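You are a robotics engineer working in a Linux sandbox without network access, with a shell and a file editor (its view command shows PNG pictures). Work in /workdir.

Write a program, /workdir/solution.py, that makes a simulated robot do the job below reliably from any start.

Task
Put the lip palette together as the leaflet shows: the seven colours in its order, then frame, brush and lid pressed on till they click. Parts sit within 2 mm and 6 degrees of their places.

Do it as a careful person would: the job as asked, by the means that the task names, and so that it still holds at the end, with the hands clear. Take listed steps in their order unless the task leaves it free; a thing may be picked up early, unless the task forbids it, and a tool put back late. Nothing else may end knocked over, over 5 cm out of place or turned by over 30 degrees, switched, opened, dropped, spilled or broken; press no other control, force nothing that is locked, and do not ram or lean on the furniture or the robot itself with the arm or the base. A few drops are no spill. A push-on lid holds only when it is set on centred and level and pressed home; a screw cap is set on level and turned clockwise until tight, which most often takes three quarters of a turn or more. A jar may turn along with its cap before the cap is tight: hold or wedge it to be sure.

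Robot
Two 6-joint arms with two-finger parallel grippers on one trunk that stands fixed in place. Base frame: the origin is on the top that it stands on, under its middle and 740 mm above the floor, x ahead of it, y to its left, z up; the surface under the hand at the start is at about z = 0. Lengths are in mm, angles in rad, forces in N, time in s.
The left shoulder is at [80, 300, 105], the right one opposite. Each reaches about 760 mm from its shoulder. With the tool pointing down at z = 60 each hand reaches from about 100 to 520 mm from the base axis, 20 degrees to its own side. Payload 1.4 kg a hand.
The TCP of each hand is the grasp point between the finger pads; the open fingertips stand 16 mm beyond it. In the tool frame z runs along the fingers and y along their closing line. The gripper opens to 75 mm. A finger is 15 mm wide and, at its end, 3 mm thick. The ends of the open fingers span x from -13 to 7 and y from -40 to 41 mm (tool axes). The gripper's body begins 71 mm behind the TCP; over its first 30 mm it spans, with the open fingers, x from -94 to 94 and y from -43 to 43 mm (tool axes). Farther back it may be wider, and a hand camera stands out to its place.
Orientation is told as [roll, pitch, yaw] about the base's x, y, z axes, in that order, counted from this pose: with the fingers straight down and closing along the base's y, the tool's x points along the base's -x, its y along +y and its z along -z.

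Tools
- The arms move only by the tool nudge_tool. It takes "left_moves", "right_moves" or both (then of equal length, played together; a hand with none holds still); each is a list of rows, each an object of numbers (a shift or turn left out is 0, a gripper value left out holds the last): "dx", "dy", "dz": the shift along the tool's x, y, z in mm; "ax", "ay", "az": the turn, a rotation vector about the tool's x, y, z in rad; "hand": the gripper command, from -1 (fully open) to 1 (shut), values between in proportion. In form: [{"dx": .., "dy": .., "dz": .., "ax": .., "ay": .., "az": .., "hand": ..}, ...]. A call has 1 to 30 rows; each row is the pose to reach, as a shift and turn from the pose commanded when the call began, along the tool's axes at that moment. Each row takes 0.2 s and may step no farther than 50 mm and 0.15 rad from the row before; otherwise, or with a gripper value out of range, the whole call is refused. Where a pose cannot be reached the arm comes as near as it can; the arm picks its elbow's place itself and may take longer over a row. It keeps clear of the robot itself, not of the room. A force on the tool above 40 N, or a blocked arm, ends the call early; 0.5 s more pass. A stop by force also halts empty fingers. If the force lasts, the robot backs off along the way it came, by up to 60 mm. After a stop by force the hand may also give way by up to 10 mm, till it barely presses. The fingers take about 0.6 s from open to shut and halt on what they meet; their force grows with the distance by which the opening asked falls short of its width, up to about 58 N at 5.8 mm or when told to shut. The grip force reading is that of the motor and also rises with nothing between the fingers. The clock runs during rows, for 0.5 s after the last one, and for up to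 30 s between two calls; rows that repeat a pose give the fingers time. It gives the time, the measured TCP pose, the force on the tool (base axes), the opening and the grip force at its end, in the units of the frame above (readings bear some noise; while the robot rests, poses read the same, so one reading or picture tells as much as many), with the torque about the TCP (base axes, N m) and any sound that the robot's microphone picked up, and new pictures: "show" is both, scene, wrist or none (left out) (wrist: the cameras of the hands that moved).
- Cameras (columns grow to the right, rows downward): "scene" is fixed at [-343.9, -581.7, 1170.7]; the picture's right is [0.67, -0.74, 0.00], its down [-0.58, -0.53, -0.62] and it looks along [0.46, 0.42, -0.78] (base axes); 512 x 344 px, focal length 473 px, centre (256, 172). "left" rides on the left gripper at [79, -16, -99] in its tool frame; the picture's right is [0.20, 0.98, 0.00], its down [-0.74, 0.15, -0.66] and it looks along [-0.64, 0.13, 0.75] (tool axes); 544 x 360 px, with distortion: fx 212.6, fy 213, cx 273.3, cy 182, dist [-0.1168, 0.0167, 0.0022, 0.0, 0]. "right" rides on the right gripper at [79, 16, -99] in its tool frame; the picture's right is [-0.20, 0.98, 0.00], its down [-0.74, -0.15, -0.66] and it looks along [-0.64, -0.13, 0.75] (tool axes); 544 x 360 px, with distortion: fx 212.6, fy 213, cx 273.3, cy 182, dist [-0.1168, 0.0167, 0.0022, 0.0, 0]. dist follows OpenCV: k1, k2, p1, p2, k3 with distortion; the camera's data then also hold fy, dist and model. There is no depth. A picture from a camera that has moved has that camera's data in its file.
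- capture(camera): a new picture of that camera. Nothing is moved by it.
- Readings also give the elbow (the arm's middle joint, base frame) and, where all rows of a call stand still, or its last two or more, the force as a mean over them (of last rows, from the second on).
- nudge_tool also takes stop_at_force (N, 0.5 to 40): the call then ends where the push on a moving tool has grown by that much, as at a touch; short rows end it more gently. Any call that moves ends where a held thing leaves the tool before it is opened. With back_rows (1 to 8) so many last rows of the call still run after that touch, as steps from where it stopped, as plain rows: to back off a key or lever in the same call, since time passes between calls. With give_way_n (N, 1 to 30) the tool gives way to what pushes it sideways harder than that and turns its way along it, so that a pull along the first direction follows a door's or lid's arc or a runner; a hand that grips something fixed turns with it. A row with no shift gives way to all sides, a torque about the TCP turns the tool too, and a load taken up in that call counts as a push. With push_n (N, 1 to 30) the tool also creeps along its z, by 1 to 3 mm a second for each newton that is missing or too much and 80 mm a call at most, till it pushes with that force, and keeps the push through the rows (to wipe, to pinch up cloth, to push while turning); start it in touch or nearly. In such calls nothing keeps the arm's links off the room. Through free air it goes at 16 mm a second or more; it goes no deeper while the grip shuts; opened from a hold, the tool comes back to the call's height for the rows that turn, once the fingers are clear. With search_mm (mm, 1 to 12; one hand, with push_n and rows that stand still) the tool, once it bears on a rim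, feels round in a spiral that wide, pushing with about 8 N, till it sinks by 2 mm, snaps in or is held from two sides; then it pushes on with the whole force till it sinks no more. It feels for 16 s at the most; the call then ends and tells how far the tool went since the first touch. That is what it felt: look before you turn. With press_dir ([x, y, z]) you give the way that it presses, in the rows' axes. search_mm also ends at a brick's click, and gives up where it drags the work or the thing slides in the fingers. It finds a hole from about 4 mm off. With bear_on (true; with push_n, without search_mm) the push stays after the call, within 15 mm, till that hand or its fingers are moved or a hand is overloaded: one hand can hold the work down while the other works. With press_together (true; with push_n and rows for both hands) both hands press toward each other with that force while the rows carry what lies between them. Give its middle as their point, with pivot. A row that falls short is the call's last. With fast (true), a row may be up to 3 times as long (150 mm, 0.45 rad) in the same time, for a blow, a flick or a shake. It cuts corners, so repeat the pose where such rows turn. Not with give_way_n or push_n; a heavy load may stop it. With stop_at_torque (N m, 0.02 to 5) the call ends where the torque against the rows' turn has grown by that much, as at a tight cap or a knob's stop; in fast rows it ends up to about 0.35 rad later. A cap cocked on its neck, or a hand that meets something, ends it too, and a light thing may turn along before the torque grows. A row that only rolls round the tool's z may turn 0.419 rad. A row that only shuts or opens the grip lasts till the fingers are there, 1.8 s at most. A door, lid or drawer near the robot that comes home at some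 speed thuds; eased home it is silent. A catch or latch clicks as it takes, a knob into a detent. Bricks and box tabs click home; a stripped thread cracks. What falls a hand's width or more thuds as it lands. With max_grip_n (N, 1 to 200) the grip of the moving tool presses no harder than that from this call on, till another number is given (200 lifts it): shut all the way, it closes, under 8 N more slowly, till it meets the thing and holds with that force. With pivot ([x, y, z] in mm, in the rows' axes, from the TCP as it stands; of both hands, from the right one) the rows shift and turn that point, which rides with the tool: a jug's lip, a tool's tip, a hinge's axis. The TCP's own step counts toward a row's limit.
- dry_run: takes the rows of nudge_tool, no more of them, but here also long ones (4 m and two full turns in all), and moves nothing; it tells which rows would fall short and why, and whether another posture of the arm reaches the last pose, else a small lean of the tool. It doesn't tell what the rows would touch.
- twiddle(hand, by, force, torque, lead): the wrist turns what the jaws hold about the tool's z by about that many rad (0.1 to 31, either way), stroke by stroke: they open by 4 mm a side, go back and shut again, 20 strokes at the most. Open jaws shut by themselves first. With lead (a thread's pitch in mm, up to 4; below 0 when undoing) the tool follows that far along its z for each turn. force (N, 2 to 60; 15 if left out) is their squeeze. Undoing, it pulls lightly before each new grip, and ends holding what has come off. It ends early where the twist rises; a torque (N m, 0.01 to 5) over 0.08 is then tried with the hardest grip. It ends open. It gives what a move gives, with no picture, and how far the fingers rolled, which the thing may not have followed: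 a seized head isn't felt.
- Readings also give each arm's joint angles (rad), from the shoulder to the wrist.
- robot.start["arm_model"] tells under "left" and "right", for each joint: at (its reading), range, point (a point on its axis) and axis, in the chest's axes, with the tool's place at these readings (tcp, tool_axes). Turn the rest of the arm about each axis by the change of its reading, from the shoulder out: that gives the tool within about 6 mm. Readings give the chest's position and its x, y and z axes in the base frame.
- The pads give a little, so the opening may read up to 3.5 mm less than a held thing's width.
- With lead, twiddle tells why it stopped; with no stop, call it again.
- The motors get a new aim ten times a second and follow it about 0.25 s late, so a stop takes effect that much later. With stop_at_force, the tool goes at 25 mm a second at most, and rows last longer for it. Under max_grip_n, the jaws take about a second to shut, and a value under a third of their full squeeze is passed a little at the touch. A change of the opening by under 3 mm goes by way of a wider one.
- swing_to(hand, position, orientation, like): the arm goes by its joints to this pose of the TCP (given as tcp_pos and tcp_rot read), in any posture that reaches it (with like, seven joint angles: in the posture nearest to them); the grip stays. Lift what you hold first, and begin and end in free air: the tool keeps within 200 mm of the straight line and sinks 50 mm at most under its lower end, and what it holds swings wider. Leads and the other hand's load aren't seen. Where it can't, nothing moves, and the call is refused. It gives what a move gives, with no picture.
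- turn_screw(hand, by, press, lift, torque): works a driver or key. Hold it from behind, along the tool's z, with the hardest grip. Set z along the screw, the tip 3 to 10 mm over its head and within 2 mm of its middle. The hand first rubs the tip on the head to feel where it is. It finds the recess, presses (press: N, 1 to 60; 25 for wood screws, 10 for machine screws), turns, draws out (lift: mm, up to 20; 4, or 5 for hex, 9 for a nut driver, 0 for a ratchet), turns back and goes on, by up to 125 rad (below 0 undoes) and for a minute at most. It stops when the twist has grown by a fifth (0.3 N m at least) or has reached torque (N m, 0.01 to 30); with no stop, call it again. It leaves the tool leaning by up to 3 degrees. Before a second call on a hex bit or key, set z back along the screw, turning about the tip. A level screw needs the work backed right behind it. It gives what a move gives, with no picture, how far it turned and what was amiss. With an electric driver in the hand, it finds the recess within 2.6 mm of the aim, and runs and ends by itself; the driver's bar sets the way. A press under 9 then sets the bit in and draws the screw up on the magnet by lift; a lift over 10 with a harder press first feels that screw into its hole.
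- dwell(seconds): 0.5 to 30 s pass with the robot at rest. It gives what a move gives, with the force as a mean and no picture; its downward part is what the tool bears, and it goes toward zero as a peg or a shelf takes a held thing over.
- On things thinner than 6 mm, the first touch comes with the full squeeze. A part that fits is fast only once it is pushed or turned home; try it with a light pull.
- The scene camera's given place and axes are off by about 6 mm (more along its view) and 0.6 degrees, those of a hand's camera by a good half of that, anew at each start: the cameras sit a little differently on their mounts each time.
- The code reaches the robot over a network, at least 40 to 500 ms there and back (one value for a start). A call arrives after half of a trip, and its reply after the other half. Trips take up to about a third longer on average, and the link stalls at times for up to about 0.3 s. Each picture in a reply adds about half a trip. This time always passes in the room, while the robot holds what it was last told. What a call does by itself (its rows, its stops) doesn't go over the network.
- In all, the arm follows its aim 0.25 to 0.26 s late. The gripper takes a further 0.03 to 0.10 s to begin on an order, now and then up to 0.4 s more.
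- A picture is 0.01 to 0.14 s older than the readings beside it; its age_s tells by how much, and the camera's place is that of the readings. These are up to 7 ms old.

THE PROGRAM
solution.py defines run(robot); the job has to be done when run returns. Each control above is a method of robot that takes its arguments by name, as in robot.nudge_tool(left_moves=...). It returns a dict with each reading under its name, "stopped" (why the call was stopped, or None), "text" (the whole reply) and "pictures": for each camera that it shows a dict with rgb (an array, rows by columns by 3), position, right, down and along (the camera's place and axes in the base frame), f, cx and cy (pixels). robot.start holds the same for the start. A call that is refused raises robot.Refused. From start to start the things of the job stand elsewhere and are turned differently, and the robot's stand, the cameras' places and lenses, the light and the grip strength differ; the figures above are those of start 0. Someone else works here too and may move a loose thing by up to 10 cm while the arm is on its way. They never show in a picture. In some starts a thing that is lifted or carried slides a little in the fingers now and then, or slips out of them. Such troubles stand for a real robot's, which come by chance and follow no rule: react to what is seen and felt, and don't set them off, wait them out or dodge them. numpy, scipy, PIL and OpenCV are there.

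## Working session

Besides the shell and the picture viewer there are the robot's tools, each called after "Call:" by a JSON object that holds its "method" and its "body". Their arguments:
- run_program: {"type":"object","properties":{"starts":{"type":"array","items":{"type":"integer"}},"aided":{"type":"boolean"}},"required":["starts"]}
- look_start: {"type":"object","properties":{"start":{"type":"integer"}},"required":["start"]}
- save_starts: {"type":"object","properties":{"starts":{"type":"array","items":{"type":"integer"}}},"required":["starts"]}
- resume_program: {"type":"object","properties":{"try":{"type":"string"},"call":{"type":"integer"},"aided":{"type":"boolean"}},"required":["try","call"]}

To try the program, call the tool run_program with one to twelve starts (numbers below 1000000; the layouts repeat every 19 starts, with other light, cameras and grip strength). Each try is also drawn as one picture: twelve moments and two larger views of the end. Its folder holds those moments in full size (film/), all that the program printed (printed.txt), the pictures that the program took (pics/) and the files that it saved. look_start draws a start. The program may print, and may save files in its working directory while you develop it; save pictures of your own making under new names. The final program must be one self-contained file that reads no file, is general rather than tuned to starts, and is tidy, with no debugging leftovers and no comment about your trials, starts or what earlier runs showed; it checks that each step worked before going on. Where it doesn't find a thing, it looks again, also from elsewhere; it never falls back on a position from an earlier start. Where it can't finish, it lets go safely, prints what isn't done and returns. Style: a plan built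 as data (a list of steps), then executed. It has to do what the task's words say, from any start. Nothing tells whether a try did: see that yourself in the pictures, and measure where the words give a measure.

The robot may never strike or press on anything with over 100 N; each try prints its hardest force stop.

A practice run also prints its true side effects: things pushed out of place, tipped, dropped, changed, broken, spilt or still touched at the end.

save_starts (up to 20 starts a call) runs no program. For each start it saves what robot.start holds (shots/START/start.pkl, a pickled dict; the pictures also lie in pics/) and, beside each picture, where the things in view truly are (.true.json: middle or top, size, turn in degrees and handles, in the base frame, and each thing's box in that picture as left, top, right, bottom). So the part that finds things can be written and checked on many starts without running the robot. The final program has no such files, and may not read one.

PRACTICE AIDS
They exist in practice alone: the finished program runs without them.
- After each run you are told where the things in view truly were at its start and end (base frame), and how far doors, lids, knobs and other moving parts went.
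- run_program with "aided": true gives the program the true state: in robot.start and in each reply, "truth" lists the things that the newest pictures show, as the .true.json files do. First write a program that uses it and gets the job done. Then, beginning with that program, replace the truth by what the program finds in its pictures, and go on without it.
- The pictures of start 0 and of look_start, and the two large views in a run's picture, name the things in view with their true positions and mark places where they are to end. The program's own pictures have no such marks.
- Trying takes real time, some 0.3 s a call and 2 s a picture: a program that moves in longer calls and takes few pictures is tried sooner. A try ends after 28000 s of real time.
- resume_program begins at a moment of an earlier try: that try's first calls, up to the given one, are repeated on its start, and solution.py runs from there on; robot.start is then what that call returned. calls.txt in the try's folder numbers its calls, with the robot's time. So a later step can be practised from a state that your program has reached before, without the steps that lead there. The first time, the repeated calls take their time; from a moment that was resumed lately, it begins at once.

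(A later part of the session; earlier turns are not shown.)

Call:
{"method": "run_program", "body": {"starts": [123,125,138,139,140,141,142,143,144,145,146,147], "aided": true}}

```text
start 123: the program ran to its end; ended at 822 s after 184 calls; force stops 0; side effects: none; picture: runs/040_start123/film.png
truly, at the start (base frame, mm): palette case middle [177.0, 8.0, 5.0], turned -20.0 degrees; beige colour pan middle [150.0, 195.0, 7.0], turned 159.0 degrees; gold colour pan middle [273.0, 274.0, 12.0], turned -54.0 degrees; orange colour pan middle [385.0, 188.0, 12.0], turned -63.0 degrees; pink colour pan middle [372.0, 272.0, 12.0], turned -95.0 degrees; red colour pan middle [201.0, 361.0, 12.0], turned -136.0 degrees; purple colour pan middle [135.0, 460.0, 7.0], turned -76.0 degrees; brown colour pan middle [237.0, 129.0, 7.0], turned 147.0 degrees; palette frame middle [228.0, -218.0, 15.0], turned -96.0 degrees; lip brush middle [391.0, -234.0, 19.0], turned -96.0 degrees; clear palette lid middle [318.0, -227.0, 13.0], turned -96.0 degrees; refill tray middle [295.0, 285.0, 5.0], turned -90.0 degrees; cover tray middle [304.0, -225.0, 10.0], turned -96.0 degrees; palette leaflet middle [560.0, -27.0, 133.0], turned -93.0 degrees
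truly, at the end (base frame, mm): palette case middle [177.0, 8.0, 5.0], turned -20.0 degrees; beige colour pan middle [103.0, 42.0, 12.0], turned 160.0 degrees; gold colour pan middle [129.0, 32.0, 12.0], turned -20.0 degrees; orange colour pan middle [154.0, 23.0, 12.0], turned -20.0 degrees; pink colour pan middle [179.0, 14.0, 12.0], turned 160.0 degrees; red colour pan middle [204.0, 5.0, 12.0], turned 160.0 degrees; purple colour pan middle [230.0, -5.0, 12.0], turned 160.0 degrees; brown colour pan middle [256.0, -14.0, 12.0], turned 160.0 degrees; palette frame middle [177.0, 8.0, 15.0], turned -20.0 degrees; lip brush middle [171.0, -9.0, 24.0], turned 160.0 degrees; clear palette lid middle [177.0, 8.0, 24.0], turned 160.0 degrees; refill tray middle [295.0, 285.0, 5.0], turned -90.0 degrees; cover tray middle [304.0, -225.0, 10.0], turned -96.0 degrees
The palette is put together.

start 125: the program ran to its end; ended at 766 s after 169 calls; force stops 0; side effects: none; picture: runs/040_start125/film.png
truly, at the start (base frame, mm): palette case middle [278.0, -66.0, 5.0], turned -112.0 degrees; beige colour pan middle [205.0, 188.0, 12.0], turned 0.0 degrees; gold colour pan middle [173.0, 127.0, 7.0], turned 173.0 degrees; orange colour pan middle [170.0, -144.0, 7.0], turned -109.0 degrees; pink colour pan middle [406.0, -133.0, 7.0], turned -69.0 degrees; red colour pan middle [180.0, 57.0, 7.0], turned 174.0 degrees; purple colour pan middle [385.0, 266.0, 12.0], turned 113.0 degrees; brown colour pan middle [257.0, 262.0, 12.0], turned -7.0 degrees; palette frame middle [231.0, -326.0, 15.0], turned -88.0 degrees; lip brush middle [394.0, -319.0, 19.0], turned -88.0 degrees; clear palette lid middle [320.0, -322.0, 13.0], turned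 -88.0 degrees; cover tray middle [306.0, -323.0, 10.0], turned -88.0 degrees; refill tray middle [295.0, 235.0, 5.0], turned -78.0 degrees; palette leaflet middle [550.0, -30.0, 133.0], turned -90.0 degrees
truly, at the end (base frame, mm): palette case middle [278.0, -66.0, 5.0], turned -112.0 degrees; beige colour pan middle [313.0, 8.0, 12.0], turned -112.0 degrees; gold colour pan middle [303.0, -18.0, 12.0], turned 69.0 degrees; orange colour pan middle [293.0, -43.0, 12.0], turned -112.0 degrees; pink colour pan middle [283.0, -68.0, 12.0], turned -112.0 degrees; red colour pan middle [273.0, -93.0, 12.0], turned -112.0 degrees; purple colour pan middle [263.0, -118.0, 12.0], turned 68.0 degrees; brown colour pan middle [253.0, -143.0, 12.0], turned -112.0 degrees; palette frame middle [278.0, -66.0, 15.0], turned -112.0 degrees; lip brush middle [261.0, -59.0, 24.0], turned -112.0 degrees; clear palette lid middle [278.0, -66.0, 24.0], turned -112.0 degrees; cover tray middle [306.0, -323.0, 10.0], turned -88.0 degrees; refill tray middle [295.0, 235.0, 5.0], turned -78.0 degrees
The palette is put together.

start 138: the program ran to its end; ended at 795 s after 166 calls; force stops 0; side effects: none; picture: runs/040_start138/film.png
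truly, at the start (base frame, mm): palette case middle [356.0, -8.0, 5.0], turned 63.0 degrees; beige colour pan middle [383.0, 170.0, 12.0], turned 152.0 degrees; gold colour pan middle [316.0, 297.0, 12.0], turned -79.0 degrees; orange colour pan middle [212.0, 320.0, 7.0], turned -130.0 degrees; pink colour pan middle [433.0, 172.0, 12.0], turned -70.0 degrees; red colour pan middle [417.0, 295.0, 12.0], turned 173.0 degrees; purple colour pan middle [459.0, 249.0, 12.0], turned 84.0 degrees; brown colour pan middle [175.0, 248.0, 7.0], turned 5.0 degrees; palette frame middle [286.0, -306.0, 15.0], turned -91.0 degrees; lip brush middle [450.0, -310.0, 19.0], turned -91.0 degrees; clear palette lid middle [376.0, -308.0, 13.0], turned -91.0 degrees; cover tray middle [362.0, -308.0, 10.0], turned -91.0 degrees; refill tray middle [358.0, 247.0, 5.0], turned -85.0 degrees; palette leaflet middle [603.0, -38.0, 133.0], turned -89.0 degrees
truly, at the end (base frame, mm): palette case middle [356.0, -8.0, 5.0], turned 63.0 degrees; beige colour pan middle [314.0, -77.0, 12.0], turned 63.0 degrees; gold colour pan middle [326.0, -53.0, 12.0], turned 63.0 degrees; orange colour pan middle [339.0, -29.0, 12.0], turned 63.0 degrees; pink colour pan middle [351.0, -5.0, 12.0], turned -117.0 degrees; red colour pan middle [363.0, 19.0, 12.0], turned -117.0 degrees; purple colour pan middle [375.0, 43.0, 12.0], turned 63.0 degrees; brown colour pan middle [387.0, 67.0, 12.0], turned 63.0 degrees; palette frame middle [356.0, -8.0, 15.0], turned 63.0 degrees; lip brush middle [372.0, -16.0, 24.0], turned -117.0 degrees; clear palette lid middle [356.0, -8.0, 24.0], turned -117.0 degrees; cover tray middle [362.0, -308.0, 10.0], turned -91.0 degrees; refill tray middle [358.0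, 247.0, 5.0], turned -85.0 degrees
The palette is put together.

start 139: the program ran to its end; ended at 772 s after 184 calls; force stops 0; side effects: none; picture: runs/040_start139/film.png
truly, at the start (base frame, mm): palette case middle [318.0, -115.0, 5.0], turned 96.0 degrees; beige colour pan middle [227.0, 327.0, 7.0], turned -9.0 degrees; gold colour pan middle [409.0, -28.0, 7.0], turned 83.0 degrees; orange colour pan middle [165.0, 94.0, 7.0], turned -79.0 degrees; pink colour pan middle [250.0, 161.0, 12.0], turned -108.0 degrees; red colour pan middle [424.0, 242.0, 12.0], turned -125.0 degrees; purple colour pan middle [443.0, 80.0, 12.0], turned -97.0 degrees; brown colour pan middle [366.0, 183.0, 12.0], turned -117.0 degrees; palette frame middle [193.0, -110.0, 10.0], turned 112.0 degrees; lip brush middle [431.0, -384.0, 19.0], turned -96.0 degrees; clear palette lid middle [358.0, -376.0, 13.0], turned -96.0 degrees; cover tray middle [344.0, -375.0, 10.0], turned -96.0 degrees; refill tray middle [348.0, 184.0, 5.0], turned -90.0 degrees; palette leaflet middle [613.0, -84.0, 133.0], turned -94.0 degrees
truly, at the end (base frame, mm): palette case middle [318.0, -116.0, 5.0], turned 96.0 degrees; beige colour pan middle [320.0, -197.0, 12.0], turned 96.0 degrees; gold colour pan middle [317.0, -170.0, 12.0], turned 96.0 degrees; orange colour pan middle [314.0, -143.0, 12.0], turned -84.0 degrees; pink colour pan middle [312.0, -116.0, 12.0], turned -85.0 degrees; red colour pan middle [309.0, -90.0, 12.0], turned 96.0 degrees; purple colour pan middle [306.0, -63.0, 12.0], turned -85.0 degrees; brown colour pan middle [304.0, -36.0, 12.0], turned 96.0 degrees; palette frame middle [318.0, -116.0, 15.0], turned 96.0 degrees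; lip brush middle [336.0, -114.0, 24.0], turned -84.0 degrees; clear palette lid middle [318.0, -116.0, 24.0], turned -84.0 degrees; cover tray middle [344.0, -375.0, 10.0], turned -96.0 degrees; refill tray middle [348.0, 184.0, 5.0], turned -90.0 degrees
The palette is put together.

start 140: the program ran to its end; ended at 860 s after 195 calls; force stops 0; side effects: none; picture: runs/040_start140/film.png
truly, at the start (base frame, mm): palette case middle [233.0, -192.0, 5.0], turned -168.0 degrees; beige colour pan middle [284.0, -51.0, 7.0], turned -116.0 degrees; gold colour pan middle [201.0, 182.0, 7.0], turned 19.0 degrees; orange colour pan middle [415.0, 47.0, 12.0], turned -171.0 degrees; pink colour pan middle [309.0, 307.0, 7.0], turned -155.0 degrees; red colour pan middle [255.0, 63.0, 12.0], turned -137.0 degrees; purple colour pan middle [247.0, -108.0, 7.0], turned 158.0 degrees; brown colour pan middle [448.0, -121.0, 7.0], turned 37.0 degrees; palette frame middle [269.0, -395.0, 15.0], turned -90.0 degrees; lip brush middle [433.0, -395.0, 19.0], turned -90.0 degrees; clear palette lid middle [359.0, -395.0, 13.0], turned -90.0 degrees; cover tray middle [345.0, -395.0, 10.0], turned -90.0 degrees; refill tray middle [331.0, 121.0, 5.0], turned -102.0 degrees; palette leaflet middle [621.0, -139.0, 133.0], turned -88.0 degrees
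truly, at the end (base frame, mm): palette case middle [233.0, -192.0, 5.0], turned -167.0 degrees; beige colour pan middle [313.0, -180.0, 12.0], turned -167.0 degrees; gold colour pan middle [287.0, -186.0, 12.0], turned 13.0 degrees; orange colour pan middle [261.0, -192.0, 12.0], turned -168.0 degrees; pink colour pan middle [234.0, -197.0, 12.0], turned -167.0 degrees; red colour pan middle [208.0, -203.0, 12.0], turned -167.0 degrees; purple colour pan middle [182.0, -209.0, 12.0], turned -167.0 degrees; brown colour pan middle [156.0, -215.0, 12.0], turned 13.0 degrees; palette frame middle [233.0, -192.0, 15.0], turned -167.0 degrees; lip brush middle [229.0, -174.0, 24.0], turned -167.0 degrees; clear palette lid middle [233.0, -192.0, 24.0], turned 13.0 degrees; cover tray middle [345.0, -395.0, 10.0], turned -90.0 degrees
lay: the beige is not where it was
lay: the gold is not where it was
The palette is put together.

start 141: the program ran to its end; ended at 824 s after 198 calls; force stops 0; side effects: none; picture: runs/040_start141/film.png
truly, at the start (base frame, mm): palette case middle [173.0, -1.0, 5.0], turned -137.0 degrees; beige colour pan middle [331.0, -118.0, 7.0], turned 58.0 degrees; gold colour pan middle [432.0, 171.0, 12.0], turned -169.0 degrees; orange colour pan middle [320.0, 214.0, 12.0], turned 37.0 degrees; pink colour pan middle [369.0, -47.0, 7.0], turned -114.0 degrees; red colour pan middle [171.0, 141.0, 7.0], turned 24.0 degrees; purple colour pan middle [365.0, 389.0, 7.0], turned -88.0 degrees; brown colour pan middle [163.0, 206.0, 7.0], turned -112.0 degrees; palette frame middle [272.0, -288.0, 15.0], turned -89.0 degrees; lip brush middle [435.0, -285.0, 19.0], turned -89.0 degrees; clear palette lid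 middle [362.0, -286.0, 13.0], turned -89.0 degrees; refill tray middle [354.0, 252.0, 5.0], turned -88.0 degrees; cover tray middle [348.0, -286.0, 10.0], turned -89.0 degrees; palette leaflet middle [597.0, -29.0, 133.0], turned -89.0 degrees
truly, at the end (base frame, mm): palette case middle [173.0, -1.0, 5.0], turned -137.0 degrees; beige colour pan middle [236.0, 50.0, 12.0], turned 43.0 degrees; gold colour pan middle [217.0, 32.0, 12.0], turned 43.0 degrees; orange colour pan middle [197.0, 13.0, 12.0], turned -136.0 degrees; pink colour pan middle [177.0, -5.0, 12.0], turned -137.0 degrees; red colour pan middle [158.0, -24.0, 12.0], turned 43.0 degrees; purple colour pan middle [138.0, -42.0, 12.0], turned -137.0 degrees; brown colour pan middle [118.0, -61.0, 12.0], turned -137.0 degrees; palette frame middle [173.0, -1.0, 15.0], turned -137.0 degrees; lip brush middle [161.0, 12.0, 24.0], turned -137.0 degrees; clear palette lid middle [173.0, -1.0, 24.0], turned 43.0 degrees; cover tray middle [348.0, -286.0, 10.0], turned -89.0 degrees; refill tray middle [354.0, 252.0, 5.0], turned -88.0 degrees
press_on: the lid has been moved
press_on: the fingers did not get down round the lid
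The palette is put together.

start 142: the program ran to its end; ended at 741 s after 185 calls; force stops 0; side effects: none; picture: runs/040_start142/film.png
truly, at the start (base frame, mm): palette case middle [177.0, 8.0, 5.0], turned -20.0 degrees; beige colour pan middle [150.0, 195.0, 7.0], turned 159.0 degrees; gold colour pan middle [273.0, 274.0, 12.0], turned -54.0 degrees; orange colour pan middle [385.0, 188.0, 12.0], turned -63.0 degrees; pink colour pan middle [372.0, 272.0, 12.0], turned -95.0 degrees; purple colour pan middle [135.0, 460.0, 7.0], turned -76.0 degrees; brown colour pan middle [237.0, 129.0, 7.0], turned 147.0 degrees; palette frame middle [228.0, -218.0, 15.0], turned -96.0 degrees; lip brush middle [391.0, -234.0, 19.0], turned -96.0 degrees; clear palette lid middle [318.0, -227.0, 13.0], turned -96.0 degrees; refill tray middle [295.0, 285.0, 5.0], turned -90.0 degrees; cover tray middle [304.0, -225.0, 10.0], turned -96.0 degrees; palette leaflet middle [560.0, -27.0, 133.0], turned -93.0 degrees
truly, at the end (base frame, mm): palette case middle [177.0, 8.0, 5.0], turned -20.0 degrees; beige colour pan middle [103.0, 41.0, 12.0], turned 160.0 degrees; gold colour pan middle [129.0, 33.0, 12.0], turned -20.0 degrees; orange colour pan middle [154.0, 23.0, 12.0], turned -20.0 degrees; pink colour pan middle [179.0, 14.0, 12.0], turned 160.0 degrees; red colour pan middle [205.0, 5.0, 12.0], turned 160.0 degrees; purple colour pan middle [230.0, -5.0, 12.0], turned 160.0 degrees; brown colour pan middle [256.0, -14.0, 12.0], turned 160.0 degrees; palette frame middle [177.0, 8.0, 15.0], turned -20.0 degrees; lip brush middle [171.0, -9.0, 24.0], turned 160.0 degrees; clear palette lid middle [177.0, 8.0, 24.0], turned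 160.0 degrees; refill tray middle [295.0, 285.0, 5.0], turned -90.0 degrees; cover tray middle [304.0, -225.0, 10.0], turned -96.0 degrees
The palette is put together.

start 143: the program ran to its end; ended at 685 s after 170 calls; force stops 0; side effects: none; picture: runs/040_start143/film.png
truly, at the start (base frame, mm): palette case middle [186.0, 22.0, 5.0], turned -90.0 degrees; beige colour pan middle [392.0, 346.0, 12.0], turned 39.0 degrees; gold colour pan middle [398.0, 29.0, 7.0], turned 13.0 degrees; orange colour pan middle [268.0, 448.0, 7.0], turned 36.0 degrees; pink colour pan middle [277.0, -26.0, 7.0], turned 127.0 degrees; red colour pan middle [256.0, 108.0, 7.0], turned -139.0 degrees; purple colour pan middle [307.0, 39.0, 7.0], turned 171.0 degrees; brown colour pan middle [341.0, 243.0, 12.0], turned 87.0 degrees; palette frame middle [221.0, -255.0, 15.0], turned -97.0 degrees; lip brush middle [383.0, -275.0, 19.0], turned -97.0 degrees; clear palette lid middle [310.0, -266.0, 13.0], turned -97.0 degrees; refill tray middle [295.0, 285.0, 5.0], turned -90.0 degrees; cover tray middle [296.0, -264.0, 10.0], turned -97.0 degrees; palette leaflet middle [565.0, 63.0, 133.0], turned -92.0 degrees
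truly, at the end (base frame, mm): palette case middle [185.0, 22.0, 5.0], turned -90.0 degrees; beige colour pan middle [191.0, 103.0, 12.0], turned -90.0 degrees; gold colour pan middle [191.0, 76.0, 12.0], turned -90.0 degrees; orange colour pan middle [191.0, 49.0, 12.0], turned -90.0 degrees; pink colour pan middle [191.0, 22.0, 12.0], turned 90.0 degrees; red colour pan middle [191.0, -5.0, 12.0], turned 90.0 degrees; purple colour pan middle [192.0, -32.0, 12.0], turned 91.0 degrees; brown colour pan middle [192.0, -59.0, 12.0], turned -90.0 degrees; palette frame middle [185.0, 22.0, 15.0], turned -90.0 degrees; lip brush middle [167.0, 22.0, 24.0], turned -90.0 degrees; clear palette lid middle [185.0, 22.0, 24.0], turned -90.0 degrees; refill tray middle [295.0, 285.0, 5.0], turned -90.0 degrees; cover tray middle [296.0, -264.0, 10.0], turned -97.0 degrees
The palette is put together.

start 144: the program ran to its end; ended at 760 s after 172 calls; force stops 0; side effects: none; picture: runs/040_start144/film.png
truly, at the start (base frame, mm): palette case middle [278.0, -66.0, 5.0], turned -112.0 degrees; beige colour pan middle [205.0, 188.0, 12.0], turned 0.0 degrees; gold colour pan middle [173.0, 127.0, 7.0], turned 173.0 degrees; orange colour pan middle [170.0, -144.0, 7.0], turned -109.0 degrees; pink colour pan middle [406.0, -133.0, 7.0], turned -69.0 degrees; red colour pan middle [180.0, 57.0, 7.0], turned 174.0 degrees; purple colour pan middle [385.0, 266.0, 12.0], turned 113.0 degrees; brown colour pan middle [257.0, 262.0, 12.0], turned -7.0 degrees; palette frame middle [231.0, -326.0, 15.0], turned -88.0 degrees; lip brush middle [394.0, -319.0, 19.0], turned -88.0 degrees; clear palette lid middle [320.0, -322.0, 13.0], turned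 -88.0 degrees; cover tray middle [306.0, -323.0, 10.0], turned -88.0 degrees; refill tray middle [295.0, 235.0, 5.0], turned -78.0 degrees; palette leaflet middle [550.0, -30.0, 133.0], turned -90.0 degrees
truly, at the end (base frame, mm): palette case middle [278.0, -66.0, 5.0], turned -112.0 degrees; beige colour pan middle [314.0, 7.0, 12.0], turned -112.0 degrees; gold colour pan middle [303.0, -18.0, 12.0], turned 68.0 degrees; orange colour pan middle [293.0, -43.0, 12.0], turned -112.0 degrees; pink colour pan middle [283.0, -68.0, 12.0], turned -112.0 degrees; red colour pan middle [274.0, -93.0, 12.0], turned -112.0 degrees; purple colour pan middle [263.0, -118.0, 12.0], turned 69.0 degrees; brown colour pan middle [253.0, -143.0, 12.0], turned -112.0 degrees; palette frame middle [278.0, -66.0, 15.0], turned -112.0 degrees; lip brush middle [261.0, -59.0, 24.0], turned -112.0 degrees; clear palette lid middle [278.0, -66.0, 24.0], turned -112.0 degrees; cover tray middle [306.0, -323.0, 10.0], turned -88.0 degrees; refill tray middle [295.0, 235.0, 5.0], turned -78.0 degrees
The palette is put together.

start 145: the program ran to its end; ended at 911 s after 201 calls; force stops 0; side effects: none; picture: runs/040_start145/film.png
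truly, at the start (base frame, mm): palette case middle [331.0, -48.0, 5.0], turned 171.0 degrees; beige colour pan middle [427.0, 339.0, 12.0], turned 34.0 degrees; gold colour pan middle [371.0, 252.0, 12.0], turned 23.0 degrees; orange colour pan middle [134.0, 295.0, 7.0], turned 22.0 degrees; pink colour pan middle [146.0, 192.0, 7.0], turned -8.0 degrees; red colour pan middle [265.0, 283.0, 12.0], turned 168.0 degrees; purple colour pan middle [185.0, 63.0, 7.0], turned -64.0 degrees; brown colour pan middle [367.0, 301.0, 12.0], turned 9.0 degrees; palette frame middle [276.0, -280.0, 15.0], turned -91.0 degrees; lip brush middle [440.0, -282.0, 19.0], turned -91.0 degrees; clear palette lid middle [366.0, -281.0, 13.0], turned -91.0 degrees; refill tray middle [353.0, 260.0, 5.0], turned -94.0 degrees; cover tray middle [352.0, -281.0, 10.0], turned -91.0 degrees; palette leaflet middle [609.0, -40.0, 133.0], turned -88.0 degrees
truly, at the end (base frame, mm): palette case middle [332.0, -49.0, 5.0], turned 171.0 degrees; beige colour pan middle [411.0, -67.0, 12.0], turned 171.0 degrees; gold colour pan middle [384.0, -63.0, 12.0], turned -9.0 degrees; orange colour pan middle [358.0, -58.0, 12.0], turned -9.0 degrees; pink colour pan middle [331.0, -54.0, 12.0], turned -9.0 degrees; red colour pan middle [304.0, -50.0, 12.0], turned 171.0 degrees; purple colour pan middle [277.0, -46.0, 12.0], turned 171.0 degrees; brown colour pan middle [251.0, -42.0, 12.0], turned -9.0 degrees; palette frame middle [332.0, -49.0, 15.0], turned 171.0 degrees; lip brush middle [334.0, -31.0, 24.0], turned 171.0 degrees; clear palette lid middle [332.0, -49.0, 24.0], turned 171.0 degrees; cover tray middle [352.0, -281.0, 10.0], turned -91.0 degrees; refill tray middle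 [353.0, 260.0, 5.0], turned -94.0 degrees
The palette is put together.

start 146: the program ran to its end; ended at 725 s after 168 calls; force stops 0; side effects: none; picture: runs/040_start146/film.png
truly, at the start (base frame, mm): palette case middle [224.0, -82.0, 5.0], turned -5.0 degrees; beige colour pan middle [428.0, 193.0, 12.0], turned 44.0 degrees; gold colour pan middle [253.0, 276.0, 7.0], turned -152.0 degrees; orange colour pan middle [189.0, 160.0, 7.0], turned 50.0 degrees; pink colour pan middle [286.0, 332.0, 7.0], turned -95.0 degrees; red colour pan middle [422.0, 133.0, 12.0], turned 78.0 degrees; purple colour pan middle [330.0, 217.0, 12.0], turned 95.0 degrees; brown colour pan middle [420.0, -226.0, 7.0], turned 5.0 degrees; palette frame middle [221.0, -196.0, 10.0], turned -163.0 degrees; lip brush middle [383.0, -406.0, 19.0], turned -84.0 degrees; clear palette lid middle [310.0, -413.0, 13.0], turned -84.0 degrees; cover tray middle [296.0, -415.0, 10.0], turned -84.0 degrees; refill tray middle [345.0, 135.0, 5.0], turned -90.0 degrees; palette leaflet middle [615.0, -129.0, 133.0], turned -90.0 degrees
truly, at the end (base frame, mm): palette case middle [224.0, -82.0, 5.0], turned -5.0 degrees; beige colour pan middle [144.0, -70.0, 12.0], turned -5.0 degrees; gold colour pan middle [171.0, -72.0, 12.0], turned 175.0 degrees; orange colour pan middle [198.0, -74.0, 12.0], turned -5.0 degrees; pink colour pan middle [225.0, -76.0, 12.0], turned 175.0 degrees; red colour pan middle [252.0, -79.0, 12.0], turned -5.0 degrees; purple colour pan middle [279.0, -81.0, 12.0], turned 175.0 degrees; brown colour pan middle [305.0, -84.0, 12.0], turned -5.0 degrees; palette frame middle [224.0, -82.0, 15.0], turned -5.0 degrees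; lip brush middle [223.0, -100.0, 24.0], turned -5.0 degrees; clear palette lid middle [224.0, -82.0, 24.0], turned -5.0 degrees; cover tray middle [296.0, -415.0, 10.0], turned -84.0 degrees
The palette is put together.

start 147: the program ran to its end; ended at 769 s after 162 calls; force stops 0; side effects: none; picture: runs/040_start147/film.png
truly, at the start (base frame, mm): palette case middle [366.0, 33.0, 5.0], turned -14.0 degrees; beige colour pan middle [425.0, 378.0, 7.0], turned 114.0 degrees; gold colour pan middle [321.0, 218.0, 12.0], turned 94.0 degrees; orange colour pan middle [460.0, -115.0, 7.0], turned -168.0 degrees; pink colour pan middle [380.0, -59.0, 7.0], turned -61.0 degrees; red colour pan middle [231.0, 13.0, 7.0], turned 178.0 degrees; brown colour pan middle [227.0, -52.0, 7.0], turned -39.0 degrees; palette frame middle [277.0, -272.0, 15.0], turned -91.0 degrees; lip brush middle [440.0, -275.0, 19.0], turned -91.0 degrees; clear palette lid middle [367.0, -274.0, 13.0], turned -91.0 degrees; cover tray middle [353.0, -273.0, 10.0], turned -91.0 degrees; refill tray middle [345.0, 235.0, 5.0], turned -90.0 degrees; palette leaflet middle [592.0, -64.0, 133.0], turned -90.0 degrees
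truly, at the end (base frame, mm): palette case middle [367.0, 33.0, 5.0], turned -14.0 degrees; beige colour pan middle [289.0, 58.0, 12.0], turned -15.0 degrees; gold colour pan middle [316.0, 52.0, 12.0], turned -14.0 degrees; orange colour pan middle [342.0, 45.0, 12.0], turned 166.0 degrees; pink colour pan middle [368.0, 39.0, 12.0], turned 166.0 degrees; red colour pan middle [394.0, 32.0, 12.0], turned 165.0 degrees; purple colour pan middle [420.0, 25.0, 12.0], turned -14.0 degrees; brown colour pan middle [447.0, 19.0, 12.0], turned -15.0 degrees; palette frame middle [367.0, 33.0, 15.0], turned -14.0 degrees; lip brush middle [362.0, 15.0, 24.0], turned 166.0 degrees; clear palette lid middle [367.0, 33.0, 24.0], turned 166.0 degrees; cover tray middle [353.0, -273.0, 10.0], turned -91.0 degrees; refill tray middle [345.0, 235.0, 5.0], turned -90.0 degrees
lay: the beige has been moved
The palette is put together.
```

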